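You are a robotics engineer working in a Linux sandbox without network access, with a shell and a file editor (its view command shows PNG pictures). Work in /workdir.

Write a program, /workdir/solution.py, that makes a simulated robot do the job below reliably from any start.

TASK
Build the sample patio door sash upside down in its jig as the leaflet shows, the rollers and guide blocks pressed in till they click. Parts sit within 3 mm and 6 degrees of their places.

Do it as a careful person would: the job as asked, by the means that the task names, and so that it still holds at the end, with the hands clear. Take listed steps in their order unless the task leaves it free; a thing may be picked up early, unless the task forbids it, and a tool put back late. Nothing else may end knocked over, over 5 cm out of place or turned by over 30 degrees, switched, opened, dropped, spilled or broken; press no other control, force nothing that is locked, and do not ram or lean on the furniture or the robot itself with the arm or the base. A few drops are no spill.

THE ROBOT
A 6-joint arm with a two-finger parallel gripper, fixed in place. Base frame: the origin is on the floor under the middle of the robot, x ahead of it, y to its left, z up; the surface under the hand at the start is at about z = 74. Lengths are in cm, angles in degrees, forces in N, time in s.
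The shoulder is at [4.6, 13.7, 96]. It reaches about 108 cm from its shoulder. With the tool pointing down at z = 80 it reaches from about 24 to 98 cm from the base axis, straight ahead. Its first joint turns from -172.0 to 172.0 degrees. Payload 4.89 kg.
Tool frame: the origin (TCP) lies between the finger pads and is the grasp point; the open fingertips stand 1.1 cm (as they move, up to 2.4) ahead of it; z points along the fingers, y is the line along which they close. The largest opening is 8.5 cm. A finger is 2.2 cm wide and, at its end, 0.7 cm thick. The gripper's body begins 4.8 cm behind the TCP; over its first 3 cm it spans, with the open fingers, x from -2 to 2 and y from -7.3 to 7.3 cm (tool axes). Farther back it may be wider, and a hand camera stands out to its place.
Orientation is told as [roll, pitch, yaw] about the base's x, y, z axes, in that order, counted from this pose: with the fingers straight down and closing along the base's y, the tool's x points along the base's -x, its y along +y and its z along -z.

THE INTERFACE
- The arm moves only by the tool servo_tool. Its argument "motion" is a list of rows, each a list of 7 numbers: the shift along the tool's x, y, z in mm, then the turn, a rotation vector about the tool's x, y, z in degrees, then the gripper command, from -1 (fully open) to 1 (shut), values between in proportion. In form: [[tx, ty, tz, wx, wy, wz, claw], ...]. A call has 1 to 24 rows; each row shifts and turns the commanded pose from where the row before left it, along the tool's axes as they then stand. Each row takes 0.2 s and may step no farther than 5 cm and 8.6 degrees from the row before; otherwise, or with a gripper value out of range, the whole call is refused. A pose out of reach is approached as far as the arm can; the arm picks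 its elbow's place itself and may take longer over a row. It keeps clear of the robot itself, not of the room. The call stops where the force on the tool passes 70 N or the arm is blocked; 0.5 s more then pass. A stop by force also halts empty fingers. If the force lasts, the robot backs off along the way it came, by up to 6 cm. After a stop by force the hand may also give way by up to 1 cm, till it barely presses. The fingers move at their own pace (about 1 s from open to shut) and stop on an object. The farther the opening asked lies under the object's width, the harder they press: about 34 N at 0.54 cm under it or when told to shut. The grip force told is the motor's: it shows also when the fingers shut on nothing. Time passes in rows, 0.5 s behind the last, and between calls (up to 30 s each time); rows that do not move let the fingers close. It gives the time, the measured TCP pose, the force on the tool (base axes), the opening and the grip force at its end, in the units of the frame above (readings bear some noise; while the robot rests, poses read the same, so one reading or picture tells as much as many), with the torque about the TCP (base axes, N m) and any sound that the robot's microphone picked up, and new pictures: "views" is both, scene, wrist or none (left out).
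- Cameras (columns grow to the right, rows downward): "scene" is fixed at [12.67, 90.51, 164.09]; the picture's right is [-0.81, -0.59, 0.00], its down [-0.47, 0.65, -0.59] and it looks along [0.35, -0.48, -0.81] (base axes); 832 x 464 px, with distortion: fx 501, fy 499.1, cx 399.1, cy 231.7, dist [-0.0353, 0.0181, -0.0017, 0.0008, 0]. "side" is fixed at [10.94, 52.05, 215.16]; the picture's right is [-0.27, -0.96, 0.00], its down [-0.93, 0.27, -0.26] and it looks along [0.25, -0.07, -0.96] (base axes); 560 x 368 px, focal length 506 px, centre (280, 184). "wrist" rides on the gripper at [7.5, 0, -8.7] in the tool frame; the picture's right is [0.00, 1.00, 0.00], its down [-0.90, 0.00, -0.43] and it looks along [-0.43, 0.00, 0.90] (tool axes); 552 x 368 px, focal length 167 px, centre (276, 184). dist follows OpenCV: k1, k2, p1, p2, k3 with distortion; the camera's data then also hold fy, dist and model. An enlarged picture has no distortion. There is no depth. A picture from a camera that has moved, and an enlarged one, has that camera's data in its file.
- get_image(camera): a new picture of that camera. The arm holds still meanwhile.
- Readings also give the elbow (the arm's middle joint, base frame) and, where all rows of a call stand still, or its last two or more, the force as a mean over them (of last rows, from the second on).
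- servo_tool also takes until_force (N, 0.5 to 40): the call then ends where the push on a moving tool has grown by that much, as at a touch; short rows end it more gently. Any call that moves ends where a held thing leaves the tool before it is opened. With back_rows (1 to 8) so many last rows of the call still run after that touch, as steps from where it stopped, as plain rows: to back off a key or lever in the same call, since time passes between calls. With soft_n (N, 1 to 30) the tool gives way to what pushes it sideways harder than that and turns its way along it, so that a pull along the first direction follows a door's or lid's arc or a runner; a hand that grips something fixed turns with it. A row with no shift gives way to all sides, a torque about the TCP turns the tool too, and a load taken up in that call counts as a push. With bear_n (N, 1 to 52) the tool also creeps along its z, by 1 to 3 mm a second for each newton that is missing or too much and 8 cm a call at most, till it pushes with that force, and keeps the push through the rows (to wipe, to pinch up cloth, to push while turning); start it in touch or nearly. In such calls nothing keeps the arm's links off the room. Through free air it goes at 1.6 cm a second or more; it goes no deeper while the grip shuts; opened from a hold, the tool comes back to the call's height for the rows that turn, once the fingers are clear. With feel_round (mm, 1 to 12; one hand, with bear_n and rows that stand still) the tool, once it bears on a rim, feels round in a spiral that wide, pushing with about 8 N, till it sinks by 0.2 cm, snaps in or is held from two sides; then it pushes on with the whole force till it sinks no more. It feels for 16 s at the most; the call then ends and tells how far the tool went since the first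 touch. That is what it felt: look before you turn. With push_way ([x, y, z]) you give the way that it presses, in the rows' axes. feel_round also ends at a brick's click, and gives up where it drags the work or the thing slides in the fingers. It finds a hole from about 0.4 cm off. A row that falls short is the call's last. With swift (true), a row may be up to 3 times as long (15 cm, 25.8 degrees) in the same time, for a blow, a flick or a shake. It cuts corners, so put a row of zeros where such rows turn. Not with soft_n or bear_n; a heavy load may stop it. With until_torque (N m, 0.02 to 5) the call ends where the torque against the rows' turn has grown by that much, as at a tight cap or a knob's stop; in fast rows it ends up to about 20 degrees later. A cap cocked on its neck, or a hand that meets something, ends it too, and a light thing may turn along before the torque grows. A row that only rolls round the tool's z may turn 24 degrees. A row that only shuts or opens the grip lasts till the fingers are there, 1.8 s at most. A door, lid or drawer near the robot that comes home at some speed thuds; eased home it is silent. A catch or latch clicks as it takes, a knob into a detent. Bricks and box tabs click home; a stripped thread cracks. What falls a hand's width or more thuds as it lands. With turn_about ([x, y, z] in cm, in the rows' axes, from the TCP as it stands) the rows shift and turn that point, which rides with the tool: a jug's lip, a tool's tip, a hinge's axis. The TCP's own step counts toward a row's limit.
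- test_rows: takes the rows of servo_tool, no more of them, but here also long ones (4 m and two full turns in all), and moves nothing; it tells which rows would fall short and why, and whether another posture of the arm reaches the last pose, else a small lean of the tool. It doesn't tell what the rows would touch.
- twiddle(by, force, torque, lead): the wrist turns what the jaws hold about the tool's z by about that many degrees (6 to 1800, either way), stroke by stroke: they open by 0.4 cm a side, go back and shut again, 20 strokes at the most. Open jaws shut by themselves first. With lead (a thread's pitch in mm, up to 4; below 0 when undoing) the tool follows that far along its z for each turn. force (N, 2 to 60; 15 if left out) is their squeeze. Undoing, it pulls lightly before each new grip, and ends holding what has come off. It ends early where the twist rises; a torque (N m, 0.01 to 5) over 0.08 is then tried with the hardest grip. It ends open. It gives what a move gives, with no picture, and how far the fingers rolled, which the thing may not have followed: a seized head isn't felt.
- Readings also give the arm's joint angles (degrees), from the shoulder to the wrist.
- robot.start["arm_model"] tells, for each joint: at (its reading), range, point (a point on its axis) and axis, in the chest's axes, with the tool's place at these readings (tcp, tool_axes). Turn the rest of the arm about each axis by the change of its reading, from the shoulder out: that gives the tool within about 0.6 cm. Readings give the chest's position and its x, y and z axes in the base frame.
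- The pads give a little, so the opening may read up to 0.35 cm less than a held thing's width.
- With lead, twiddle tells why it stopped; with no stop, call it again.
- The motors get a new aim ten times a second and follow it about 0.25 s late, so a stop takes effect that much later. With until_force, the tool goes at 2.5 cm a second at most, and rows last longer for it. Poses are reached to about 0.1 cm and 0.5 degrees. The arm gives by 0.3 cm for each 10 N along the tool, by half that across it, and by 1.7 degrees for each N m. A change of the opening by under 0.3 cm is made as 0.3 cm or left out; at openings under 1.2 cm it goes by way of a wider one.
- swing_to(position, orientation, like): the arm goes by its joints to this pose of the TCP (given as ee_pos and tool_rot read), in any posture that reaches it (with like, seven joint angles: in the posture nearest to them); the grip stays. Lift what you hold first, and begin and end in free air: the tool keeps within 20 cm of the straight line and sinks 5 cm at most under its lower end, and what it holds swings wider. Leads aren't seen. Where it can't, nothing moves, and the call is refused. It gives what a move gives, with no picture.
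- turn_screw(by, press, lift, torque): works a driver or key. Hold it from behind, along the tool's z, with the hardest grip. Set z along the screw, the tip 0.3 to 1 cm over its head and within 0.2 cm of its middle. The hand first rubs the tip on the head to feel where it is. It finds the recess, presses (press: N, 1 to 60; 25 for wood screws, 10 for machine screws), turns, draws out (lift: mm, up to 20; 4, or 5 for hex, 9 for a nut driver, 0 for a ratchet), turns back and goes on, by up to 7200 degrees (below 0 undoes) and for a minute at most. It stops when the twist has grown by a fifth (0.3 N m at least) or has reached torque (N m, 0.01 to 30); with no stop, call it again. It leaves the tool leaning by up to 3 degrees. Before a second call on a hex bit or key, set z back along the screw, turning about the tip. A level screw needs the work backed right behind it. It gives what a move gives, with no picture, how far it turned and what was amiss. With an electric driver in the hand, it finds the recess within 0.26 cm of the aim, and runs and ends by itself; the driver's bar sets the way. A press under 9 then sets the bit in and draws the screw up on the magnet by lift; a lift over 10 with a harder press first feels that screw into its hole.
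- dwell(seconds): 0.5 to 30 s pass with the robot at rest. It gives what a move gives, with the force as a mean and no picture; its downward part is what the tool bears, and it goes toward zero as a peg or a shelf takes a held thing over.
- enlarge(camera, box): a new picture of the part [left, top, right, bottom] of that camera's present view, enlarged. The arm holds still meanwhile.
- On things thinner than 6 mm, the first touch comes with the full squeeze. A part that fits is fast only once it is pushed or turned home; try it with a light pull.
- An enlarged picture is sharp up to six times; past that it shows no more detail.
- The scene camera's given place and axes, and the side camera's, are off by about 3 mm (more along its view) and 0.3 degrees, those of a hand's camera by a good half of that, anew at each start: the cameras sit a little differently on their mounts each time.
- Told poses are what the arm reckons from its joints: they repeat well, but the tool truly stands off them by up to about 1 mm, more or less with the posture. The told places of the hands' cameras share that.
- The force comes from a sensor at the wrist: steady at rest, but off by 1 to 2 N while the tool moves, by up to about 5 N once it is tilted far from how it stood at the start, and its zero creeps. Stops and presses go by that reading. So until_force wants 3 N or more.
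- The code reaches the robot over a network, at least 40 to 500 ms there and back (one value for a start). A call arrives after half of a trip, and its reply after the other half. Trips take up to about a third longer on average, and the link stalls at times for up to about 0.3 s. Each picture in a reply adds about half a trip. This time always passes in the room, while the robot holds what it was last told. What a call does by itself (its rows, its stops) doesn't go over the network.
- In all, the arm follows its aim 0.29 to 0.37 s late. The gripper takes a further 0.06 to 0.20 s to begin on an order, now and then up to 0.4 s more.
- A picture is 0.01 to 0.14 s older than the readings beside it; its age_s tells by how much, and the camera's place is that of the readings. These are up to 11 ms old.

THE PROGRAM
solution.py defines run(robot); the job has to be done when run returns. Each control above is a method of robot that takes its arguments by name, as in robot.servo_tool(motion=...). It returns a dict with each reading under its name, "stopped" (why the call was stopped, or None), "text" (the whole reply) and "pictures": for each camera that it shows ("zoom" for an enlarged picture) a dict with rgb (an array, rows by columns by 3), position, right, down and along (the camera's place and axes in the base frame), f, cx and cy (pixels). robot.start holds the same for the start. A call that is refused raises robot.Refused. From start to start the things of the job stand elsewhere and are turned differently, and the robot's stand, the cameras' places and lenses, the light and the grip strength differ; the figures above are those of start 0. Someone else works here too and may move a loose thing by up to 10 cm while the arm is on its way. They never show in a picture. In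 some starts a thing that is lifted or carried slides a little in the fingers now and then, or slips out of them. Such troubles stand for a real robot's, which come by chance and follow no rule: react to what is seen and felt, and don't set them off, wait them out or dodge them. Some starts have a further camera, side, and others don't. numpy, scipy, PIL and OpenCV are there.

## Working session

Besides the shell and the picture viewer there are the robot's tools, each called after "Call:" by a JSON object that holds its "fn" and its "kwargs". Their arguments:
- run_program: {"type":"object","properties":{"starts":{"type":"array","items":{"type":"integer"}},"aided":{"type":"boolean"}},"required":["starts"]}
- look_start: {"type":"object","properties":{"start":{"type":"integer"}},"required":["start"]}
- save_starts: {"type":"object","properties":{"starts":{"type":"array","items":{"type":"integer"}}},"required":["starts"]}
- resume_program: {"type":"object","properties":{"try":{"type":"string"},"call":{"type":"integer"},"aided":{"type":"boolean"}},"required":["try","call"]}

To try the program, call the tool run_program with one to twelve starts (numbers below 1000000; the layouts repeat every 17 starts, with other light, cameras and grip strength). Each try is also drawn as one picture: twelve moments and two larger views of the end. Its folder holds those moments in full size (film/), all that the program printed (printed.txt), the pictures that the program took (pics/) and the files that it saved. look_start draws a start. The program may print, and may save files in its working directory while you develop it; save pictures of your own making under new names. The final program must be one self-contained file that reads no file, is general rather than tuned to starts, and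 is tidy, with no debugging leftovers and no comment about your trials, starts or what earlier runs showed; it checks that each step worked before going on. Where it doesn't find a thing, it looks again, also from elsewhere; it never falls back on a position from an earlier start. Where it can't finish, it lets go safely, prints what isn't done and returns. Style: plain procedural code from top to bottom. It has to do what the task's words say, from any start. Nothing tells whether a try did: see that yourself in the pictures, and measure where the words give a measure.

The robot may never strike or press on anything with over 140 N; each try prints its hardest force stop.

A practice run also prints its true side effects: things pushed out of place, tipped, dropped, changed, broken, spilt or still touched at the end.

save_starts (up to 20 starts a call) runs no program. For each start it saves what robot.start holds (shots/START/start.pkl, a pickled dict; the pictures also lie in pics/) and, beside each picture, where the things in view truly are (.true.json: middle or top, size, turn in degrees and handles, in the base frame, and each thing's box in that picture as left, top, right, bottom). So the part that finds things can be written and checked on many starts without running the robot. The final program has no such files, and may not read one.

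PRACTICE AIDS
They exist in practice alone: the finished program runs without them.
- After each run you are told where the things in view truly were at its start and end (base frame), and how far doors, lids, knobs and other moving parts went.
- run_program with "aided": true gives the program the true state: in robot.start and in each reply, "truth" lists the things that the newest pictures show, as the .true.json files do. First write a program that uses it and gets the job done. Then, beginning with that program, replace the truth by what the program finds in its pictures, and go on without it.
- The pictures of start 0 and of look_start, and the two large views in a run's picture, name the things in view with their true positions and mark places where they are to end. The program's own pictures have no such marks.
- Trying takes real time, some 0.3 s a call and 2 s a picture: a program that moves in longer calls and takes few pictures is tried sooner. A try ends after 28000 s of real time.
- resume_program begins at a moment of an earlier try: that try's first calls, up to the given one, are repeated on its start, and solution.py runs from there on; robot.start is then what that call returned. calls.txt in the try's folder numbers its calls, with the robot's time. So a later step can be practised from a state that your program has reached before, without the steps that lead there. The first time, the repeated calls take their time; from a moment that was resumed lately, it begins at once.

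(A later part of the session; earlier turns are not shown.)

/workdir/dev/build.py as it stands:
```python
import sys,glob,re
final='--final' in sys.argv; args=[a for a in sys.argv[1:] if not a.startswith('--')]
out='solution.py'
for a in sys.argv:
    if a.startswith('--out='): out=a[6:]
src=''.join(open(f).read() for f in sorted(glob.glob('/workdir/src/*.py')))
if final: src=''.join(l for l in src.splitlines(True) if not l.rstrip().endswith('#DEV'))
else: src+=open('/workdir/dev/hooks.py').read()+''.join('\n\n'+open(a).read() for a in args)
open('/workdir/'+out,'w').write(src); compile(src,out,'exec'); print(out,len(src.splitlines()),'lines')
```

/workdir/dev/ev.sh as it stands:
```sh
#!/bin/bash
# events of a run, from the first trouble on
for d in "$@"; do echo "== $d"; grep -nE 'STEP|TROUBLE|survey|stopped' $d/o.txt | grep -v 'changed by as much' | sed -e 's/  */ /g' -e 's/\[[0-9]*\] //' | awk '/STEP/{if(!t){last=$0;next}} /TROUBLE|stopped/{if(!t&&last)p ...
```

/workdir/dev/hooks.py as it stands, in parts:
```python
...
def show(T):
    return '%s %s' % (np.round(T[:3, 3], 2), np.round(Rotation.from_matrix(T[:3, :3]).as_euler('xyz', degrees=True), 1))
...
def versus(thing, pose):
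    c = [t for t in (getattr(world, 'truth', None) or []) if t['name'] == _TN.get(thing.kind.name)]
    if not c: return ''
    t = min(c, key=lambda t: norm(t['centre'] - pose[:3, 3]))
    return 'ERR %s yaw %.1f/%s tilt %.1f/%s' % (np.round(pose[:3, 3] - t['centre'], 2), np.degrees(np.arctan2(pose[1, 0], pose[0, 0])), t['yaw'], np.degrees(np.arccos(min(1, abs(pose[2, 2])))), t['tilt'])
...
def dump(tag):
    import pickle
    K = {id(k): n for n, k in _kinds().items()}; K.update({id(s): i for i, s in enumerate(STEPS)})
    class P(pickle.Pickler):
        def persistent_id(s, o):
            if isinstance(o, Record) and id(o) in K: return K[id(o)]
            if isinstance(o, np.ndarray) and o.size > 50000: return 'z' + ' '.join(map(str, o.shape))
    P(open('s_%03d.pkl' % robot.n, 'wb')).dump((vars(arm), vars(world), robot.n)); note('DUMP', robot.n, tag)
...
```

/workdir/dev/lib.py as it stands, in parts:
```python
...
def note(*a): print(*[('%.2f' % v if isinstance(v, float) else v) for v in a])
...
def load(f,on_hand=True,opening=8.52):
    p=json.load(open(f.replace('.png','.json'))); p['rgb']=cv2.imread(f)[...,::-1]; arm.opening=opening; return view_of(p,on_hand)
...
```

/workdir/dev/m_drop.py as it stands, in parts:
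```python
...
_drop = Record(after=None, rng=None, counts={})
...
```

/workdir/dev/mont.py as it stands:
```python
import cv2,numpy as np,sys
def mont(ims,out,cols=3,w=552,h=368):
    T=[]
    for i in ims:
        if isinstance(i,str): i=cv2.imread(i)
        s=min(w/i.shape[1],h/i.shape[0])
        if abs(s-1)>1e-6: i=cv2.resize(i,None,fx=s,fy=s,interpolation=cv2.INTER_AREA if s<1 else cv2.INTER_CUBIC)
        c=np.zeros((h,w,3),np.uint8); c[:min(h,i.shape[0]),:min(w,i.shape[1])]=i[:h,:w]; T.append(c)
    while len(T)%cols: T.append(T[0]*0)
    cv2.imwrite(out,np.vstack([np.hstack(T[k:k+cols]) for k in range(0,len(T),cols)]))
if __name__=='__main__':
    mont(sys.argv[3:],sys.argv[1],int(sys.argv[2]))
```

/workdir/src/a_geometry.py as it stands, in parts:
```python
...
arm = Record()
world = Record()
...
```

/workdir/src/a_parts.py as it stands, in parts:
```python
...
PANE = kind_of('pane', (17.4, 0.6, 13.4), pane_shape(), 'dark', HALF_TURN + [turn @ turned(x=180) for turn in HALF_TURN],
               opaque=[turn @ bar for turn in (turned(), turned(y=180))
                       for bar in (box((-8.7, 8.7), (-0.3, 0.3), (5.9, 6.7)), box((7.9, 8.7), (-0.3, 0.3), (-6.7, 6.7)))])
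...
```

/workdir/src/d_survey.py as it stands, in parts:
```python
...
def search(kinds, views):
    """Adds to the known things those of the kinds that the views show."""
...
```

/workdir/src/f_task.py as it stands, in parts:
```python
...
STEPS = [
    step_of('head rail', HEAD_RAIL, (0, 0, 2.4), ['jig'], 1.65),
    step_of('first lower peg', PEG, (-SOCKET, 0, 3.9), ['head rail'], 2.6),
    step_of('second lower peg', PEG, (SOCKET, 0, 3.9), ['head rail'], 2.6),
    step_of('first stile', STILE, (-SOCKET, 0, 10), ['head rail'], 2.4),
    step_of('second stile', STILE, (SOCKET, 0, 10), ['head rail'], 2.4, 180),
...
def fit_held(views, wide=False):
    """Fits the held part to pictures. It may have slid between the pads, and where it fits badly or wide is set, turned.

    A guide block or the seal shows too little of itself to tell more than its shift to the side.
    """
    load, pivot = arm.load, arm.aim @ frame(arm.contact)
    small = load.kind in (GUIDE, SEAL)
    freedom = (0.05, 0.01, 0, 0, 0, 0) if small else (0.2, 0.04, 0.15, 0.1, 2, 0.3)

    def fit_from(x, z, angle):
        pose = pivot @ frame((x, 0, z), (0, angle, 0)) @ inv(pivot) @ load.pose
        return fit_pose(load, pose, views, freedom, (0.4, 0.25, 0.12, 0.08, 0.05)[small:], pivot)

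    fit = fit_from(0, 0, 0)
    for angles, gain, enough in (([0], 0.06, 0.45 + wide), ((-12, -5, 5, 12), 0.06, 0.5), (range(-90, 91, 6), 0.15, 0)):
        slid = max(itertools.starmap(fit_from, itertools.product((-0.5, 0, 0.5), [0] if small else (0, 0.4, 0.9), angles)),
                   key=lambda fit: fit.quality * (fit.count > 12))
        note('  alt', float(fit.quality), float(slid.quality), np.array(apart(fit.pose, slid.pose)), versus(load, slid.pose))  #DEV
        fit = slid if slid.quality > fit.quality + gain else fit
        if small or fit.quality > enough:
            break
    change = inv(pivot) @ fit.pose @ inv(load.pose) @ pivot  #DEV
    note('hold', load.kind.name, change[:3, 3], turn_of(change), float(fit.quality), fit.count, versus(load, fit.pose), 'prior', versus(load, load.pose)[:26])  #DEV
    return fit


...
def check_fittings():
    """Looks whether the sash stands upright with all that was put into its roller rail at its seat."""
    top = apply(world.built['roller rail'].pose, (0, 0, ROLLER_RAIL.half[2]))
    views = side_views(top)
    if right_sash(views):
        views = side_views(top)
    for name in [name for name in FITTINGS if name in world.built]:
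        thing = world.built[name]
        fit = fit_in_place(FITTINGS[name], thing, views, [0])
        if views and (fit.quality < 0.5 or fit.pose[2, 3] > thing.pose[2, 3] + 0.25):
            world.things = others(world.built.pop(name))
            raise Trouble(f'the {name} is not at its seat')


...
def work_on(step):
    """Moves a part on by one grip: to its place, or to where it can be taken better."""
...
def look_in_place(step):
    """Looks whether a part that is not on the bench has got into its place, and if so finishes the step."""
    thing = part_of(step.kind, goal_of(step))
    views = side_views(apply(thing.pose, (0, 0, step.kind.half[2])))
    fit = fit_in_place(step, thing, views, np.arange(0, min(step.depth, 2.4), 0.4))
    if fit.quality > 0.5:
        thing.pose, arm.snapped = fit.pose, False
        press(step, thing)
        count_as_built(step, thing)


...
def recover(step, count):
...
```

```bash
cd /workdir; ls runs/035_start51 | grep -v pkl; grep -hE "hold (guide|dust)" runs/035*/o.txt | sed -e 's/  */ /g' -e 's/ yaw [^ ]*//' -e 's/\[[-0. ]*\] //' | cut -d' ' -f3- | cut -c1-120; echo; grep -h "in place" runs/035*/o.txt | awk '{for(i=1;i<=NF;i++) if($i=="ERR"){print $4,$5,$(i-2)}}' | sort | awk '{k=$1" "$2; a[k]=a[k]" "$3} END{for(k in a)print k,a[k]}'; grep -h "lean" runs/035*/o.txt | cut -c1-60 | head -20;  grep -E "ENTRY" runs/035*/o.txt | awk '$NF<0.35'
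```

```text
calls.txt
film
film.png
o.txt
pics
printed.txt
solution.py
guide block [-0.06 -0. 0. ] 0.52 82 ERR [-0.09 0.06 0.01] tilt 0.1/0 prior ERR [-0.09 -0. 0.01] ya
guide block [ 0. -0. 0.] 0.66 90 ERR [-0.01 -0.09 0.02] tilt 0.3/0 prior ERR [-0.01 -0.09 0.02] ya
dust seal [-0.08 0. -0. ] 0.56 78 ERR [-0.05 -0.05 -0.02] tilt 0.1/0 prior ERR [-0.05 -0.13 -0. ] ya
guide block [-0.01 -0. -0. ] 0.60 92 ERR [ 0.09 0.15 -0.02] tilt 0.3/0 prior ERR [ 0.08 0.14 -0.02] ya
guide block [-0.01 -0. 0. ] 0.64 92 ERR [-0.04 0.09 -0.04] tilt 0.3/0 prior ERR [-0.03 0.09 -0.04] ya
dust seal [-0.05 -0.01 -0. ] 0.75 125 ERR [0.04 0.11 0.05] tilt 0.4/0 prior ERR [-0.01 0.11 0.02] ya
guide block [ 0.01 0.01 -0. ] 0.64 90 ERR [0.14 0.05 0.01] tilt 0.1/0 prior ERR [0.15 0.04 0.01] yaw -
guide block [0.09 0.01 0. ] 0.66 92 ERR [0.05 0.14 0.2 ] tilt 0.2/0 prior ERR [0.03 0.05 0.2 ] yaw 9
dust seal [ 0.07 -0. 0. ] 0.59 103 ERR [-0.01 0.11 0.07] tilt 0.3/0 prior ERR [-0.08 0.1 0.05] ya
dust seal [-0.02 0. -0. ] 0.58 127 ERR [-0.09 -0.02 0.06] tilt 0.3/0 prior ERR [-0.11 -0.02 0.06] ya
guide block [0.02 0.01 0. ] 0.63 96 ERR [-0.08 -0.02 0.08] tilt 0.2/0 prior ERR [-0.07 0.01 0.08] ya
guide block [-0.06 0.01 -0. ] 0.63 98 ERR [ 0.04 -0.03 -0.06] tilt 0.4/0 prior ERR [-0.02 -0.04 -0.09] ya
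dust seal [0.06 0.01 0. ] 0.68 71 ERR [-0.06 -0.03 0.11] tilt 0.1/0 prior ERR [-0.07 -0.09 0.11] ya
guide block [-0.1 -0. 0. ] 0.78 83 ERR [ 0.03 -0.11 -0.01] tilt 0.3/0 prior ERR [ 0.04 -0.02 -0.01] ya
guide block [-0.07 -0. -0. ] 0.63 97 ERR [0.12 0.05 0.03] tilt 0.2/0 prior ERR [ 0.12 -0.01 -0. ] ya
dust seal [-0.07 0. 0. ] 0.53 93 ERR [ 0.05 0.06 -0.02] tilt 0.2/0 prior ERR [ 0.05 -0.01 -0.02] ya
guide block [-0.04 -0. 0. ] 0.48 88 ERR [0.01 0.13 0.01] tilt 0.5/1 prior ERR [0.01 0.09 0.01] yaw 9
guide block [ 0.01 -0.01 0. ] 0.51 96 ERR [-0.02 0.09 0.04] tilt 0.1/0 prior ERR [-0.03 0.09 0.04] ya
dust seal [0.09 0. 0. ] 0.42 106 ERR [0.03 0.04 0.14] tilt 0.1/0 prior ERR [-0.06 0.04 0.14] ya
guide block [-0.05 -0. -0. ] 0.63 84 ERR [ 0.13 0.09 -0.11] tilt 0.4/0 prior ERR [ 0.13 0.04 -0.11] ya
guide block [-0.05 0. -0. ] 0.68 97 ERR [ 0.11 0.21 -0.09] tilt 0.0/0 prior ERR [ 0.11 0.16 -0.1 ] ya
guide block [-0.05 0. 0. ] 0.68 97 ERR [ 0.1 0.19 -0.11] tilt 0.1/0 prior ERR [ 0.1 0.14 -0.12] ya
dust seal [ 0.07 0. -0. ] 0.59 81 ERR [0.09 0.04 0.17] tilt 0.2/1 prior ERR [ 0.09 -0.03 0.17] ya
guide block [0.06 0. 0. ] 0.68 92 ERR [-0.05 -0.04 0.08] tilt 0.2/0 prior ERR [-0.05 0.02 0.08] ya
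guide block [-0.07 0. 0. ] 0.72 84 ERR [-0.02 -0.05 0.09] tilt 0.2/0 prior ERR [-0.02 -0.11 0.09] ya
dust seal [-0.02 0.01 0. ] 0.65 96 ERR [-0. -0.03 0.1 ] tilt 0.1/2 prior ERR [ 0. -0.06 0.1 ] ya

first roller  0.72 0.73 0.73 0.75 0.78 0.79 0.79 0.80
first guide  0.55 0.56 0.57 0.63 0.64 0.64 0.65 0.67
second guide  0.63 0.65 0.69 0.69 0.74 0.75 0.75 0.78
second roller  0.68 0.72 0.73 0.78 0.79 0.79 0.80 0.85
dust seal  0.66 0.67 0.70 0.71 0.73 0.73 0.74 0.79
[37] lean [0.05 0.  ] [ 423.9   -25.05   28.51 -165.44  -33.
[54] lean [0.04 0.32] [144.48 -56.65  -5.97 -94.7  -11.05] E
[38] lean [0.1  0.21] [164.18 -36.78   5.9  -58.09 -14.02] E
[49] lean [0.06 0.11] [ 447.97  -61.11  -25.01 -148.65  -27.
[55] lean [0.08 0.09] [131.29 -42.06  -4.63 -75.53   0.39] E
[40] lean [0.03 0.18] [159.62 -80.59 -11.5  -95.25  -6.99] E
[44] lean [0.05 0.13] [ 513.95  -82.6    13.17 -154.32   -1.
[48] lean [0.06 0.13] [160.62 -58.24  -6.15 -79.43 -14.99] E
[42] lean [0.05 0.2 ] [147.92 -55.21  -6.68 -80.42  -7.75] E
[43] lean [0.03 0.09] [213.51  87.28  81.52  24.15   1.05] E
[58] lean [0.06 0.07] [ 519.06  -67.63   88.56 -150.    -19.
[63] lean [0.05 0.15] [ 418.22  -45.38   25.21 -154.53    2.
[65] lean [0.07 0.17] [160.01 -46.23   5.92 -80.08  -5.68] E
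[50] lean [0.01 0.19] [150.95 -45.58 -12.99 -76.67 -17.3 ] E
runs/035_start56/o.txt:[32] ENTRY second upper peg -0.23
runs/035_start57/o.txt:[61] ENTRY second guide block 0.05
```

```bash
cd /workdir && grep -B22 -A14 "ENTRY second upper peg -0.23" runs/035_start56/o.txt | grep -E "alt|hold|base|ENTRY|look" | sed -e 's/  */ /g' | cut -c1-190; grep -B22 -A14 "ENTRY second guide block 0.05" runs/035_start57/o.txt | grep -E "alt|hold|base|ENTRY|look" | sed -e 's/  */ /g'| cut -c1-190; N=40 W=150 dev/ev.sh runs/035_start57 runs/035_start51 | grep -v servo
```

```text
[32] look corner peg [55.55 82.4 76.5 ] [ 0. 0. 108.6] [20.] 0.72 48 shift [0.03 0.29] ERR [-0.05 0. 0. ] yaw 108.6/109.0 tilt 0.0/0
[32] alt 0.71 0.71 [0. 0.] ERR [-0.08 0.44 0.09] yaw 90.5/90.0 tilt 8.3/1
[32] hold corner peg [ 0.11 -0.02 0.02] [-0.01 8.62 0.06] 0.71 62 ERR [-0.08 0.44 0.09] yaw 90.5/90.0 tilt 8.3/1 prior ERR [-0.05 0.09 0.02] ya
[32] base stile [-0.01 -0.01 0. ] 0.00 0.76 4 ERR [-0.08 0.09 0. ] yaw -89.6/-90.0 tilt 0.0/0
[32] ENTRY second upper peg -0.23
[32] alt 0.61 0.73 [ 0.57 11.7 ] ERR [-0.07 -0.05 -0.19] yaw 90.3/90.0 tilt 9.0/8
[32] alt 0.73 0.74 [0.1 1.23] ERR [-0.07 -0.02 -0.28] yaw 90.3/90.0 tilt 7.8/8
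[32] hold corner peg [-0.12 -0.02 0.1 ] [-0.01 -0.68 0.05] 0.73 50 ERR [-0.07 -0.05 -0.19] yaw 90.3/90.0 tilt 9.0/8 prior ERR [-0.05 0.04 -0.05] ya
[32] base stile [ 0.01 -0.02 0. ] 0.00 0.90 27 ERR [-0.07 0.08 0. ] yaw -89.6/-90.0 tilt 0.0/0
[32] ENTRY second upper peg 0.65
[61] look guide block [72.59 34.52 75.1 ] [ 0. 0. 147.5] [43. -2. 1. 2. 2. 1.] 0.75 95 shift [0.09 0.24] ERR [0.09 0.12 0. ] yaw 147.5/-122.0 tilt 0.0/0
[61] alt 0.68 0.68 [0. 0.] ERR [ 0.11 0.21 -0.09] yaw -179.7/-90.0 tilt 0.0/0
[61] hold guide block [-0.05 0. -0. ] [-0. 0. -0.] 0.68 97 ERR [ 0.11 0.21 -0.09] yaw -179.7/-90.0 tilt 0.0/0 prior ERR [ 0.11 0.16 -0.1 ] ya
[61] base roller rail [ 0. -0. 0.] 0.03 0.73 170 ERR [0.11 0.01 0. ] yaw 90.2/90.0 tilt 0.0/0
[61] ENTRY second guide block 0.05
[61] alt 0.68 0.68 [0. 0.] ERR [ 0.1 0.19 -0.11] yaw 180.0/-90.0 tilt 0.1/0
[61] hold guide block [-0.05 0. 0. ] [-0. -0. -0.] 0.68 97 ERR [ 0.1 0.19 -0.11] yaw 180.0/-90.0 tilt 0.1/0 prior ERR [ 0.1 0.14 -0.12] ya
[61] base roller rail [ 0.02 -0.01 0. ] 0.02 0.75 174 ERR [ 0.12 -0. 0. ] yaw 90.2/90.0 tilt 0.0/0
[61] ENTRY second guide block 0.57
== runs/035_start57
148:STEP second stile stile 1.13 pick [46.92 9.21 84.6 ] [180. 0. -61.3] place [58.59 52.44 88.6 ] [180. 0. -89.9] 2.60 0.00 True
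159:TROUBLE the stile slipped out of the fingers
179:survey: missing [] []
181:STEP second stile stile 11.37 pick [49.8 34.22 77.9 ] [179.6 11.6 150. ] place [46. 33. 76.75] [180. -0. 120.] 3.20 0.00 False
203:STEP second stile stile 6.67 pick [46.5 32.02 77.07] [180. 30. -60.] place [56.82 52.44 85.02] [180. -60. 0.1] 3.20 0.00 True
233:STEP pane pane 1.13 pick [56.39 66.92 87.86] [-177.4 -0.1 -70.3] place [58.67 42.54 90.27] [180. 0. -90.] 0.60 0.00 True
293:STEP second upper peg corner peg 1.49 pick [41.02 42.34 79.69] [180. 0. 105.8] place [58.65 52.43 93.09] [180. 0. 90.3] 1.60 0.00 True
305:TROUBLE the corner peg slipped out of the fingers
319:survey: missing [] []
321:STEP second upper peg corner peg 1.54 pick [47.83 44.47 79.69] [-180. 0. -79.3] place [58.65 52.43 93.09] [-180. 0. -89.7] 1.60 0.00 True
347:STEP roller rail roller rail 1.19 pick [40.81 58. 77.4 ] [-180. 0. -96.8] place [58.62 42.54 93.4 ] [180. 0. -89.9] 2.60 0.00 True
374:STEP first roller roller 13.08 pick [56.96 19.84 76.5 ] [-180. 0. -156.6] place [56.82 36.96 95.7 ] [-0.2 90. 0. ] 5.00 0.00 True
470:STEP first guide block guide block 3.65 pick [65.97 26.58 77.42] [ 180. -0. -148.6] place [58.63 32.59 97.22] [180. 0. -89.8] 2.20 0.00 True
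482:TROUBLE the guide block slipped out of the fingers
497:survey: missing [] []
499:STEP first guide block guide block 3.71 pick [66.64 27.18 77.42] [ 180. -0. -148.5] place [58.63 32.59 97.22] [180. 0. -89.8] 2.20 0.00 True
534:STEP second guide block guide block 4.64 pick [72.26 33.97 77.65] [ 180. 15. -122.7] place [58.58 51.86 97.45] [180. 15. -89.8] 2.20 0.00 True
577:STEP dust seal dust seal 2.67 pick [63.87 9.23 77.65] [-180. 0. -57.8] place [58.62 42.5 97.15] [180. 0. -89.8] 1.14 0.00 True
470:STEP first guide block guide block 3.65 pick [65.97 26.58 77.42] [ 180. -0. -148.6] place [58.63 32.59 97.22] [180. 0. -89.8] 2.20 0.00 True
589:TROUBLE the dust seal slipped out of the fingers
606:survey: missing [] []
608:STEP dust seal dust seal 2.70 pick [64.06 9.66 77.65] [180. -0. 124.3] place [58.62 42.5 97.15] [-180. 0. 90.2] 1.14 0.00 True
== runs/035_start51
316:STEP first roller roller 13.14 pick [48.02 22.24 76.5 ] [180. 0. -44.4] place [56.65 36.86 95.7 ] [ 0.2 90. 0. ] 5.00 0.00 True
328:TROUBLE the roller slipped out of the fingers
346:survey: missing [] []
348:STEP first roller roller 16.03 pick [56.61 12.46 76.52] [-180. 30. 179.7] place [45.09 31.58 76.9 ] [180. -60. -60.] 5.00 0.00 False
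372:STEP first roller roller 3.30 pick [45.95 30.1 79.19] [-180. -0. -149.9] place [58.45 36.86 97.24] [-180. 0. -90.2] 0.84 0.00 True
408:STEP second roller roller 10.25 pick [49.65 19.01 76.5 ] [180. -0. -54.9] place [55.7 20.52 76.5 ] [180. -0. -60.] 6.00 30 False
```

```bash
cd /workdir && python3 - <<'E'
import glob,re,collections
L=collections.Counter(); S=collections.Counter(); rows=[]
for d in sorted(glob.glob('runs/01[89]*')+glob.glob('runs/02*')+glob.glob('runs/03[05-9]*')):
    try: t=open(d+'/o.txt').read()
    except: continue
    if 'DROP' in t: continue
    for l in t.splitlines():
        m=re.search(r'STEP .*?(head rail|corner peg|stile|pane|roller rail|roller|guide block|dust seal) [\d.]+ pick',l)
        if m: L[m[1]]+=1; z0=re.search(r'pick \[\s*(\S+)\s+(\S+)\s+([^\s\]]+)',l).groups()
        p=re.search(r' t([\d.]+) \[(.*?)\]',l)
        if p: last=p[2]
        m=re.search(r'TROUBLE the (.*) slipped',l)
        if m: S[m[1]]+=1; rows.append((d[5:],m[1],np.round(np.array(eval(last))-np.array(z0,float)) if (np:=__import__('numpy')) else 0))
print({k:(S[k],L[k]) for k in L})
print(len(set(r[0] for r in rows)))
for r in rows: print(*r,end=' | ')
E
```

```text
{'head rail': (2, 68), 'stile': (1, 49), 'pane': (0, 24), 'roller rail': (2, 55), 'guide block': (3, 37), 'roller': (7, 72), 'dust seal': (1, 23), 'corner peg': (4, 84)}
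10
021_start1 roller [-5. 17.  8.] | 023_start4 head rail [ 0. -2. 10.] | 026_start20 corner peg [-1. -5. 17.] | 026_start20 roller rail [ 4. -0. 16.] | 027_start20 roller [-2. -0. 16.] | 027_start20 roller [-10. -10.  13.] | 027_start20 guide block [-3.  4. 23.] | 028_start34 head rail [-0. -3. 13.] | 028_start34 roller [-4. -2. 14.] | 028_start34 roller [16. 11. 26.] | 028_start42 guide block [-8. -1. 10.] | 028_start45 corner peg [  5. -10.  12.] | 028_start45 roller [ 0. -0.  2.] | 028_start47 corner peg [  4. -36.  17.] | 028_start47 roller rail [-1.  3. 13.] | 035_start51 roller [ 2.  1. 14.] | 035_start57 stile [-2. 29.  9.] | 035_start57 corner peg [11.  3. 14.] | 035_start57 guide block [2. 3. 8.] | 035_start57 dust seal [-0.  0. 11.] | 
```

```bash
cd /workdir && python3 - <<'E'
p='src/f_task.py'; s=open(p).read()
s=s.replace('''    freedom = (0.05, 0.01, 0, 0, 0, 0) if small else (0.2, 0.04, 0.15, 0.1, 2, 0.3)

    def fit_from(x, z, angle):
''','''
    def fit_from(x, z, angle):
        freedom = (0.05, 0.01, 0, 0, 0, 0) if small else (0.2, 0.04, 0.15, 0.1, 2 if angle else 0.4, 0.3)
''')
s=s.replace("if views and (fit.quality < 0.5 or","if views and (fit.quality < 0.45 or").replace('''    if fit.quality > 0.5:
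        thing.pose, arm.snapped''','''    if fit.quality > 0.45:
        thing.pose, arm.snapped''')
open(p,'w').write(s)
E
python3 -c "
import cv2,numpy as np
a=cv2.imread('start0/pics/000_scene.png'); b=cv2.imread('shots/15/pics/000_scene.png'); cv2.imwrite('/tmp/a.png',np.hstack([a,b]))"; grep "DUMP.*second stile built" runs/035*/o.txt
```

```text
runs/035_start51/o.txt:[24] DUMP 154 second stile built
runs/035_start52/o.txt:[22] DUMP 135 second stile built
runs/035_start53/o.txt:[22] DUMP 138 second stile built
runs/035_start54/o.txt:[24] DUMP 154 second stile built
runs/035_start55/o.txt:[22] DUMP 133 second stile built
runs/035_start56/o.txt:[24] DUMP 157 second stile built
runs/035_start57/o.txt:[35] DUMP 201 second stile built
runs/035_start58/o.txt:[22] DUMP 133 second stile built
```

View /tmp/a.png

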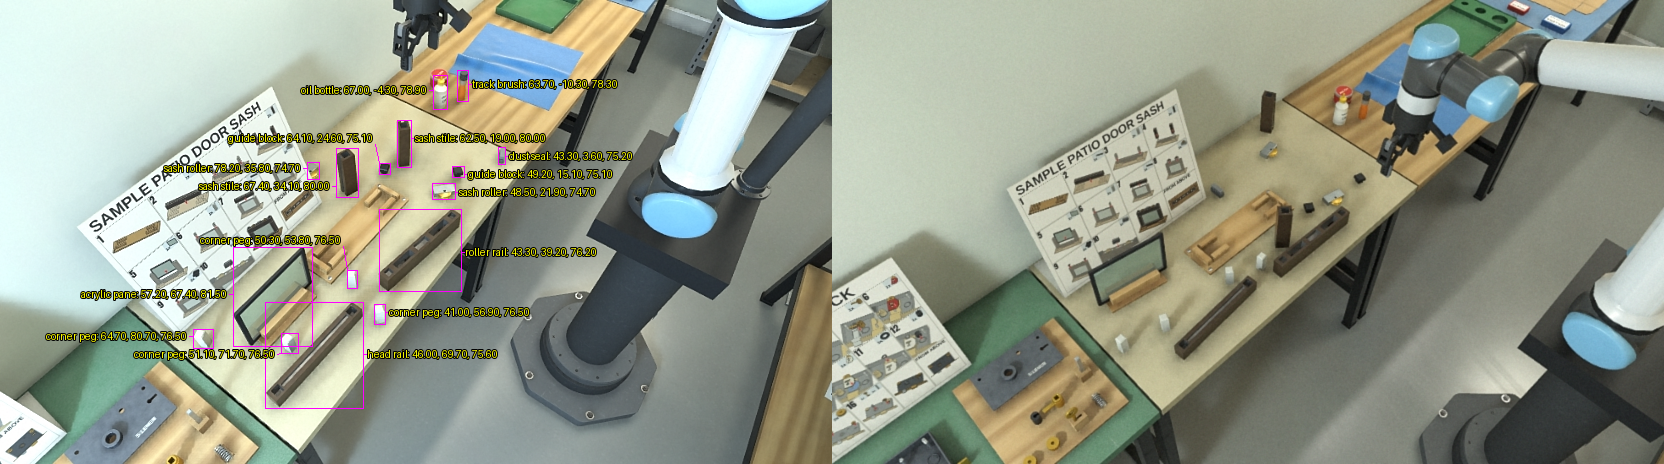

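```bash
cd /workdir && python3 - <<'E'
exec(open('/workdir/dev/lib.py').read())
arm.aim=np.eye(4)
v=load('/workdir/start0/pics/000_scene.png',False)
for u in [(655,130),(775,185),(725,285),(590,225)]:
    r=v.told[:3,:3]@[*(np.array(u)-v.centre)/v.focal,1]; print(v.told[:3,3]+r*(79.75-v.told[2,3])/r[2])
E
cat > dev/m_pane0.py <<'E'
CHANCE={'pane':1}; MOST=1; SEED=1
def build():
    _drop.rng = np.random.default_rng(SEED + int(world.bench[0, 3] * 7 + world.bench[1, 3] * 100))
    for step in STEPS[:6]:
        for _ in range(12):
            if step.name in world.built: break
            try:
                if world.upset:
                    recover(step, 0); world.upset = False
                    if step.kind is PANE and _drop.counts:
                        note('FOUND', [(show(t.pose), versus(t, t.pose)) for t in world.things if t.kind is PANE]); dump('found'); return
                else: work_on(step)
            except Trouble as t:
                note('TROUBLE', t); world.upset = True; dump('trouble')
E
python3 dev/build.py dev/m_drop.py dev/m_pane0.py
```

```text
[ 16.25 -21.29  79.75]
[-11.65 -19.33  79.75]
[-9.73 13.95 79.75]
[17.29 15.58 79.75]
solution.py 1975 lines
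```

Call:
{"fn": "run_program", "kwargs": {"starts": [59,60,61,62,63,64,65,66], "aided": true}}

```text
start 59: the program ran to its end; ended at 374 s after 178 calls; force stops 0; side effects: none; picture: runs/036_start59/film.png
truly, at the start (base frame, cm): head rail middle [64.2, 58.8, 75.6], turned -91.0 degrees; corner peg middle [68.6, 72.0, 76.5], turned -116.0 degrees; corner peg middle [56.0, 59.4, 76.5], turned -29.0 degrees; corner peg middle [81.2, 48.8, 76.5], turned -17.0 degrees; corner peg middle [77.3, 73.8, 76.5], turned 136.0 degrees; sash stile middle [86.1, 25.0, 80.0], turned 151.0 degrees; sash stile middle [74.9, 9.8, 80.0], turned -147.0 degrees; acrylic pane middle [75.8, 62.3, 81.5], turned -99.0 degrees; roller rail middle [62.5, 34.3, 76.2], turned -103.0 degrees; dust seal middle [57.9, 19.3, 75.2], turned -143.0 degrees; sash roller middle [84.7, 3.1, 74.7], turned 137.0 degrees; guide block middle [87.4, 13.0, 75.1], turned 103.0 degrees; sash roller middle [80.6, 17.7, 74.7], turned 109.0 degrees; guide block middle [57.0, 13.6, 75.1], turned -40.0 degrees; oil bottle middle [82.0, -9.3, 78.9], turned -90.0 degrees; track brush middle [78.7, -15.3, 78.3], turned -90.0 degrees
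truly, at the end (base frame, cm): head rail middle [73.5, 37.5, 76.4], turned -90.0 degrees; corner peg middle [68.6, 72.0, 76.5], turned -116.0 degrees; corner peg middle [73.5, 47.5, 77.9], turned -90.0 degrees; corner peg middle [73.5, 27.6, 77.9], turned 0.0 degrees; corner peg middle [77.3, 73.8, 76.5], turned 136.0 degrees; sash stile middle [73.4, 47.5, 84.0], turned -90.0 degrees; sash stile middle [73.5, 27.6, 84.0], turned 90.0 degrees; acrylic pane middle [83.1, 48.8, 78.6], turned -90.0 degrees; roller rail middle [62.5, 34.3, 76.2], turned -103.0 degrees; dust seal middle [57.9, 19.3, 75.2], turned -143.0 degrees; sash roller middle [84.7, 3.1, 74.7], turned 137.0 degrees; guide block middle [87.4, 13.0, 75.1], turned 103.0 degrees; sash roller middle [80.6, 17.7, 74.7], turned 109.0 degrees; guide block middle [57.0, 13.6, 75.1], turned -40.0 degrees; leaflet middle [92.2, 58.7, 88.7], turned -90.0 degrees; pane holder middle [75.7, 62.4, 75.5], turned -102.0 degrees
Not done: pane, first upper peg, second upper peg, roller rail, first roller, second roller, first guide block, second guide block, dust seal

start 60: the program ran to its end; ended at 334 s after 174 calls; force stops 0; side effects: none; picture: runs/036_start60/film.png
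truly, at the start (base frame, cm): head rail middle [48.4, 43.7, 75.6], turned 90.0 degrees; corner peg middle [58.9, 60.5, 76.5], turned -52.0 degrees; corner peg middle [55.2, 70.6, 76.5], turned 152.0 degrees; corner peg middle [49.4, 74.1, 76.5], turned 155.0 degrees; corner peg middle [54.2, 63.8, 76.5], turned 54.0 degrees; sash stile middle [69.4, 22.1, 80.0], turned -55.0 degrees; sash stile middle [66.3, 10.9, 80.0], turned -177.0 degrees; acrylic pane middle [66.0, 64.1, 81.5], turned -97.0 degrees; roller rail middle [53.6, 40.1, 76.2], turned -88.0 degrees; dust seal middle [76.6, 8.0, 75.2], turned -166.0 degrees; sash roller middle [56.0, 18.3, 74.7], turned -135.0 degrees; guide block middle [74.1, 14.4, 75.1], turned 105.0 degrees; sash roller middle [78.1, 26.3, 74.7], turned -130.0 degrees; guide block middle [53.7, 11.2, 75.1], turned 37.0 degrees; pane holder middle [66.3, 64.1, 75.5], turned -97.0 degrees
truly, at the end (base frame, cm): head rail middle [63.5, 37.6, 76.4], turned 90.0 degrees; corner peg middle [58.9, 60.5, 76.5], turned -52.0 degrees; corner peg middle [63.5, 47.5, 77.9], turned 87.0 degrees; corner peg middle [63.6, 27.6, 77.9], turned 90.0 degrees; corner peg middle [54.2, 63.8, 76.5], turned 54.0 degrees; sash stile middle [63.4, 47.5, 84.0], turned -96.0 degrees; sash stile middle [63.5, 27.6, 84.0], turned 90.0 degrees; acrylic pane middle [69.8, 38.6, 76.8], turned -98.0 degrees; roller rail middle [53.6, 40.1, 76.2], turned -88.0 degrees; dust seal middle [76.6, 8.0, 75.2], turned -166.0 degrees; sash roller middle [56.0, 18.3, 74.7], turned -135.0 degrees; guide block middle [74.1, 14.4, 75.1], turned 105.0 degrees; sash roller middle [78.1, 26.3, 74.7], turned -130.0 degrees; guide block middle [53.7, 11.2, 75.1], turned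 37.0 degrees; leaflet middle [83.2, 55.9, 88.7], turned -89.0 degrees; pane holder middle [66.3, 64.1, 75.5], turned -97.0 degrees
Not done: pane, first upper peg, second upper peg, roller rail, first roller, second roller, first guide block, second guide block, dust seal

start 61: the program ran to its end; ended at 336 s after 180 calls; force stops 0; side effects: none; picture: runs/036_start61/film.png
truly, at the start (base frame, cm): head rail middle [52.3, 65.4, 75.6], turned -85.0 degrees; corner peg middle [62.2, 62.8, 76.5], turned 110.0 degrees; corner peg middle [58.5, 68.1, 76.5], turned 171.0 degrees; corner peg middle [60.7, 55.2, 76.5], turned 107.0 degrees; corner peg middle [68.3, 19.9, 76.5], turned -49.0 degrees; sash stile middle [59.0, 38.6, 80.0], turned 122.0 degrees; sash stile middle [61.7, -3.5, 80.0], turned 123.0 degrees; acrylic pane middle [75.3, 62.4, 81.5], turned -83.0 degrees; roller rail middle [52.5, 40.2, 76.2], turned -98.0 degrees; dust seal middle [77.3, 36.2, 75.2], turned 140.0 degrees; sash roller middle [58.6, 19.4, 74.7], turned -61.0 degrees; guide block middle [78.0, 22.4, 75.1], turned -33.0 degrees; sash roller middle [70.2, 12.7, 74.7], turned 50.0 degrees; guide block middle [63.4, 9.2, 75.1], turned 110.0 degrees; oil bottle middle [77.0, -9.3, 78.9], turned -90.0 degrees; track brush middle [73.7, -15.3, 78.3], turned -90.0 degrees
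truly, at the end (base frame, cm): head rail middle [68.5, 37.6, 76.4], turned -90.0 degrees; corner peg middle [68.4, 47.5, 77.9], turned 90.0 degrees; corner peg middle [58.5, 68.1, 76.5], turned 171.0 degrees; corner peg middle [68.5, 27.7, 77.9], turned 90.0 degrees; corner peg middle [68.3, 19.9, 76.5], turned -49.0 degrees; sash stile middle [68.5, 27.7, 84.0], turned 90.0 degrees; sash stile middle [68.4, 47.6, 84.0], turned -90.0 degrees; acrylic pane middle [72.6, 38.6, 77.8], turned -125.0 degrees; roller rail middle [52.5, 40.2, 76.2], turned -98.0 degrees; dust seal middle [77.3, 36.2, 75.2], turned 140.0 degrees; sash roller middle [58.6, 19.4, 74.7], turned -61.0 degrees; guide block middle [78.0, 22.4, 75.1], turned -33.0 degrees; sash roller middle [70.2, 12.7, 74.7], turned 50.0 degrees; guide block middle [63.4, 9.2, 75.1], turned 110.0 degrees; leaflet middle [88.6, 57.9, 88.7], turned -90.0 degrees; pane holder middle [75.5, 62.5, 75.5], turned -83.0 degrees
Not done: pane, first upper peg, second upper peg, roller rail, first roller, second roller, first guide block, second guide block, dust seal

start 62: the program ran to its end; ended at 374 s after 204 calls; force stops 0; side effects: none; picture: runs/036_start62/film.png
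truly, at the start (base frame, cm): head rail middle [54.1, 70.6, 75.6], turned -91.0 degrees; corner peg middle [66.6, 79.9, 76.5], turned 123.0 degrees; corner peg middle [77.2, 55.6, 76.5], turned 80.0 degrees; corner peg middle [49.4, 59.4, 76.5], turned -90.0 degrees; corner peg middle [71.9, 81.1, 76.5], turned 69.0 degrees; sash stile middle [61.6, 7.3, 80.0], turned 117.0 degrees; sash stile middle [90.8, 34.0, 80.0], turned 66.0 degrees; acrylic pane middle [63.6, 68.2, 81.5], turned -122.0 degrees; roller rail middle [55.7, 44.8, 76.2], turned -106.0 degrees; dust seal middle [56.2, 11.2, 75.2], turned 8.0 degrees; sash roller middle [70.9, 21.4, 74.7], turned -61.0 degrees; guide block middle [62.1, 20.4, 75.1], turned -2.0 degrees; sash roller middle [81.0, 37.1, 74.7], turned 100.0 degrees; guide block middle [72.8, 15.4, 75.1], turned -70.0 degrees
truly, at the end (base frame, cm): head rail middle [68.5, 42.5, 76.4], turned -90.0 degrees; corner peg middle [66.6, 79.9, 76.5], turned 123.0 degrees; corner peg middle [68.5, 32.6, 77.9], turned 90.0 degrees; corner peg middle [68.6, 52.4, 77.9], turned -90.0 degrees; corner peg middle [71.9, 81.1, 76.5], turned 69.0 degrees; sash stile middle [68.5, 32.6, 84.0], turned 90.0 degrees; sash stile middle [68.6, 52.3, 84.0], turned -90.0 degrees; acrylic pane middle [70.8, 63.2, 75.6], turned -160.0 degrees; roller rail middle [55.7, 44.8, 76.2], turned -106.0 degrees; dust seal middle [56.2, 11.2, 75.2], turned 8.0 degrees; sash roller middle [70.9, 21.4, 74.7], turned -61.0 degrees; guide block middle [62.1, 20.4, 75.1], turned -2.0 degrees; sash roller middle [81.0, 37.1, 74.7], turned 100.0 degrees; guide block middle [72.8, 15.4, 75.1], turned -70.0 degrees; leaflet middle [87.7, 63.4, 88.7], turned -90.0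 degrees; pane holder middle [62.0, 71.3, 75.5], turned -144.0 degrees
Not done: pane, first upper peg, second upper peg, roller rail, first roller, second roller, first guide block, second guide block, dust seal

start 63: the program ran to its end; ended at 323 s after 179 calls; force stops 0; side effects: none; picture: runs/036_start63/film.png
truly, at the start (base frame, cm): head rail middle [54.0, 65.6, 75.6], turned -93.0 degrees; corner peg middle [59.6, 61.0, 76.5], turned -40.0 degrees; corner peg middle [59.4, 41.0, 76.5], turned 33.0 degrees; corner peg middle [66.6, 52.7, 76.5], turned 156.0 degrees; corner peg middle [67.3, 72.3, 76.5], turned 27.0 degrees; sash stile middle [56.5, 34.0, 80.0], turned 103.0 degrees; sash stile middle [70.0, 14.3, 80.0], turned -66.0 degrees; acrylic pane middle [74.4, 62.7, 81.5], turned -90.0 degrees; roller rail middle [83.8, 24.7, 76.2], turned 47.0 degrees; dust seal middle [81.1, 5.5, 75.2], turned -47.0 degrees; sash roller middle [64.6, 3.8, 74.7], turned -41.0 degrees; guide block middle [56.9, 14.8, 75.1], turned 43.0 degrees; sash roller middle [50.3, 36.3, 74.7], turned 104.0 degrees; guide block middle [61.5, 11.8, 75.1], turned 162.0 degrees; track brush middle [73.7, -15.3, 78.3], turned -90.0 degrees; oil bottle middle [77.0, -9.3, 78.9], turned -90.0 degrees
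truly, at the end (base frame, cm): head rail middle [68.5, 37.6, 76.4], turned -90.0 degrees; corner peg middle [68.5, 47.5, 77.9], turned -90.0 degrees; corner peg middle [59.4, 41.0, 76.5], turned 33.0 degrees; corner peg middle [68.5, 27.7, 77.9], turned -180.0 degrees; corner peg middle [67.3, 72.3, 76.5], turned 27.0 degrees; sash stile middle [68.5, 27.7, 84.0], turned 90.0 degrees; sash stile middle [68.5, 47.5, 84.0], turned -90.0 degrees; acrylic pane middle [81.4, 46.0, 80.4], turned -92.0 degrees; roller rail middle [83.8, 24.7, 76.2], turned 47.0 degrees; dust seal middle [81.1, 5.5, 75.2], turned -47.0 degrees; sash roller middle [64.6, 3.8, 74.7], turned -41.0 degrees; guide block middle [56.9, 14.8, 75.1], turned 43.0 degrees; sash roller middle [50.3, 36.3, 74.7], turned 104.0 degrees; guide block middle [61.5, 11.8, 75.1], turned 162.0 degrees; leaflet middle [87.0, 57.4, 88.7], turned -92.0 degrees; pane holder middle [74.8, 62.7, 75.5], turned -90.0 degrees
Not done: pane, first upper peg, second upper peg, roller rail, first roller, second roller, first guide block, second guide block, dust seal

start 64: the program ran to its end; ended at 307 s after 171 calls; force stops 0; side effects: none; picture: runs/036_start64/film.png
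truly, at the start (base frame, cm): head rail middle [54.6, 71.9, 75.6], turned -90.0 degrees; corner peg middle [63.5, 65.4, 76.5], turned 13.0 degrees; corner peg middle [67.0, 70.2, 76.5], turned -156.0 degrees; corner peg middle [59.4, 77.8, 76.5], turned 119.0 degrees; corner peg middle [68.7, 65.5, 76.5], turned -152.0 degrees; sash stile middle [80.0, 16.6, 80.0], turned -86.0 degrees; sash stile middle [74.7, 51.5, 80.0], turned -105.0 degrees; acrylic pane middle [73.3, 79.5, 81.5], turned -89.0 degrees; roller rail middle [55.8, 41.4, 76.2], turned -98.0 degrees; dust seal middle [61.1, 24.2, 75.2], turned -98.0 degrees; sash roller middle [58.2, 16.7, 74.7], turned -174.0 degrees; guide block middle [72.2, 25.7, 75.1], turned 126.0 degrees; sash roller middle [86.5, 38.6, 74.7], turned 110.0 degrees; guide block middle [66.1, 30.4, 75.1], turned -156.0 degrees
truly, at the end (base frame, cm): head rail middle [68.4, 47.5, 76.5], turned -90.0 degrees; corner peg middle [68.2, 57.5, 78.0], turned -1.0 degrees; corner peg middle [67.0, 70.2, 76.5], turned -156.0 degrees; corner peg middle [59.4, 77.8, 76.5], turned 119.0 degrees; corner peg middle [68.3, 37.6, 78.0], turned -180.0 degrees; sash stile middle [67.6, 57.5, 84.1], turned -92.0 degrees; sash stile middle [67.8, 37.6, 84.1], turned 90.0 degrees; acrylic pane middle [75.3, 49.7, 76.6], turned -93.0 degrees; roller rail middle [55.8, 41.4, 76.2], turned -98.0 degrees; dust seal middle [61.1, 24.2, 75.2], turned -98.0 degrees; sash roller middle [58.2, 16.7, 74.7], turned -174.0 degrees; guide block middle [72.2, 25.7, 75.1], turned 126.0 degrees; sash roller middle [86.5, 38.6, 74.7], turned 110.0 degrees; guide block middle [66.1, 30.4, 75.1], turned -156.0 degrees; leaflet middle [87.9, 67.6, 88.7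], turned -88.0 degrees; pane holder middle [73.6, 79.5, 75.5], turned -89.0 degrees
Not done: pane, first upper peg, second upper peg, roller rail, first roller, second roller, first guide block, second guide block, dust seal

start 65: the program ran to its end; ended at 373 s after 189 calls; force stops 0; side effects: none; picture: runs/036_start65/film.png
truly, at the start (base frame, cm): head rail middle [50.6, 66.2, 75.6], turned -91.0 degrees; corner peg middle [61.4, 54.7, 76.5], turned 154.0 degrees; corner peg middle [65.5, 55.3, 76.5], turned -13.0 degrees; corner peg middle [52.7, 49.6, 76.5], turned 68.0 degrees; corner peg middle [69.4, 38.8, 76.5], turned 59.0 degrees; sash stile middle [66.9, 13.3, 80.0], turned -98.0 degrees; sash stile middle [49.7, 16.7, 80.0], turned -126.0 degrees; acrylic pane middle [64.9, 69.1, 81.5], turned -87.0 degrees; roller rail middle [51.5, 33.3, 76.2], turned 97.0 degrees; dust seal middle [75.2, 5.7, 75.2], turned 113.0 degrees; sash roller middle [48.5, 10.1, 74.7], turned 71.0 degrees; guide block middle [84.1, 14.8, 75.1], turned 137.0 degrees; sash roller middle [57.3, 12.9, 74.7], turned 3.0 degrees; guide block middle [55.5, 2.5, 75.1], turned -39.0 degrees
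truly, at the end (base frame, cm): head rail middle [63.5, 37.6, 76.4], turned -90.0 degrees; corner peg middle [61.4, 54.7, 76.5], turned 154.0 degrees; corner peg middle [65.5, 55.3, 76.5], turned -13.0 degrees; corner peg middle [63.6, 47.5, 77.9], turned 90.0 degrees; corner peg middle [63.6, 27.7, 77.9], turned 90.0 degrees; sash stile middle [63.6, 47.5, 84.0], turned -90.0 degrees; sash stile middle [63.5, 27.7, 84.0], turned 90.0 degrees; acrylic pane middle [75.9, 47.4, 80.4], turned -87.0 degrees; roller rail middle [51.5, 33.3, 76.2], turned 97.0 degrees; dust seal middle [75.2, 5.7, 75.2], turned 113.0 degrees; sash roller middle [48.5, 10.1, 74.7], turned 71.0 degrees; guide block middle [84.1, 14.8, 75.1], turned 137.0 degrees; sash roller middle [57.3, 12.9, 74.7], turned 3.0 degrees; guide block middle [55.5, 2.5, 75.1], turned -39.0 degrees; leaflet middle [81.1, 52.2, 88.7], turned -87.0 degrees; pane holder middle [65.2, 69.1, 75.5], turned -87.0 degrees
Not done: pane, first upper peg, second upper peg, roller rail, first roller, second roller, first guide block, second guide block, dust seal

start 66: the program ran to its end; ended at 332 s after 177 calls; force stops 0; side effects: none; picture: runs/036_start66/film.png
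truly, at the start (base frame, cm): head rail middle [64.6, 53.3, 75.6], turned -86.0 degrees; corner peg middle [67.5, 36.8, 76.5], turned -174.0 degrees; corner peg middle [70.7, 62.5, 76.5], turned 157.0 degrees; corner peg middle [72.9, 71.9, 76.5], turned 4.0 degrees; corner peg middle [69.8, 44.6, 76.5], turned 144.0 degrees; sash stile middle [98.7, 2.3, 80.0], turned -154.0 degrees; sash stile middle [69.1, 28.3, 80.0], turned -130.0 degrees; acrylic pane middle [83.1, 61.0, 81.5], turned -98.0 degrees; roller rail middle [63.6, 24.1, 76.2], turned -91.0 degrees; dust seal middle [90.9, 28.3, 75.2], turned -1.0 degrees; sash roller middle [69.1, 9.2, 74.7], turned -102.0 degrees; guide block middle [68.8, -0.1, 75.1], turned -17.0 degrees; sash roller middle [91.7, 8.4, 74.7], turned -79.0 degrees; guide block middle [71.2, 16.5, 75.1], turned -34.0 degrees; track brush middle [83.7, -20.3, 78.3], turned -90.0 degrees; oil bottle middle [87.0, -14.3, 78.9], turned -90.0 degrees
truly, at the end (base frame, cm): head rail middle [78.5, 32.6, 76.4], turned -90.0 degrees; corner peg middle [67.5, 36.8, 76.5], turned -174.0 degrees; corner peg middle [78.5, 42.5, 77.9], turned -180.0 degrees; corner peg middle [72.9, 71.9, 76.5], turned 4.0 degrees; corner peg middle [78.5, 22.6, 77.9], turned 90.0 degrees; sash stile middle [78.6, 42.5, 84.0], turned -90.0 degrees; sash stile middle [78.5, 22.6, 84.0], turned 90.0 degrees; acrylic pane middle [78.8, 53.4, 76.6], turned 170.0 degrees; roller rail middle [63.6, 24.1, 76.2], turned -91.0 degrees; dust seal middle [90.9, 28.3, 75.2], turned -1.0 degrees; sash roller middle [69.1, 9.2, 74.7], turned -102.0 degrees; guide block middle [68.8, -0.1, 75.1], turned -17.0 degrees; sash roller middle [91.7, 8.4, 74.7], turned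 -79.0 degrees; guide block middle [71.2, 16.5, 75.1], turned -34.0 degrees; leaflet middle [97.9, 52.5, 88.7], turned -90.0 degrees; pane holder middle [83.2, 61.0, 75.5], turned -98.0 degrees
Not done: pane, first upper peg, second upper peg, roller rail, first roller, second roller, first guide block, second guide block, dust seal
```

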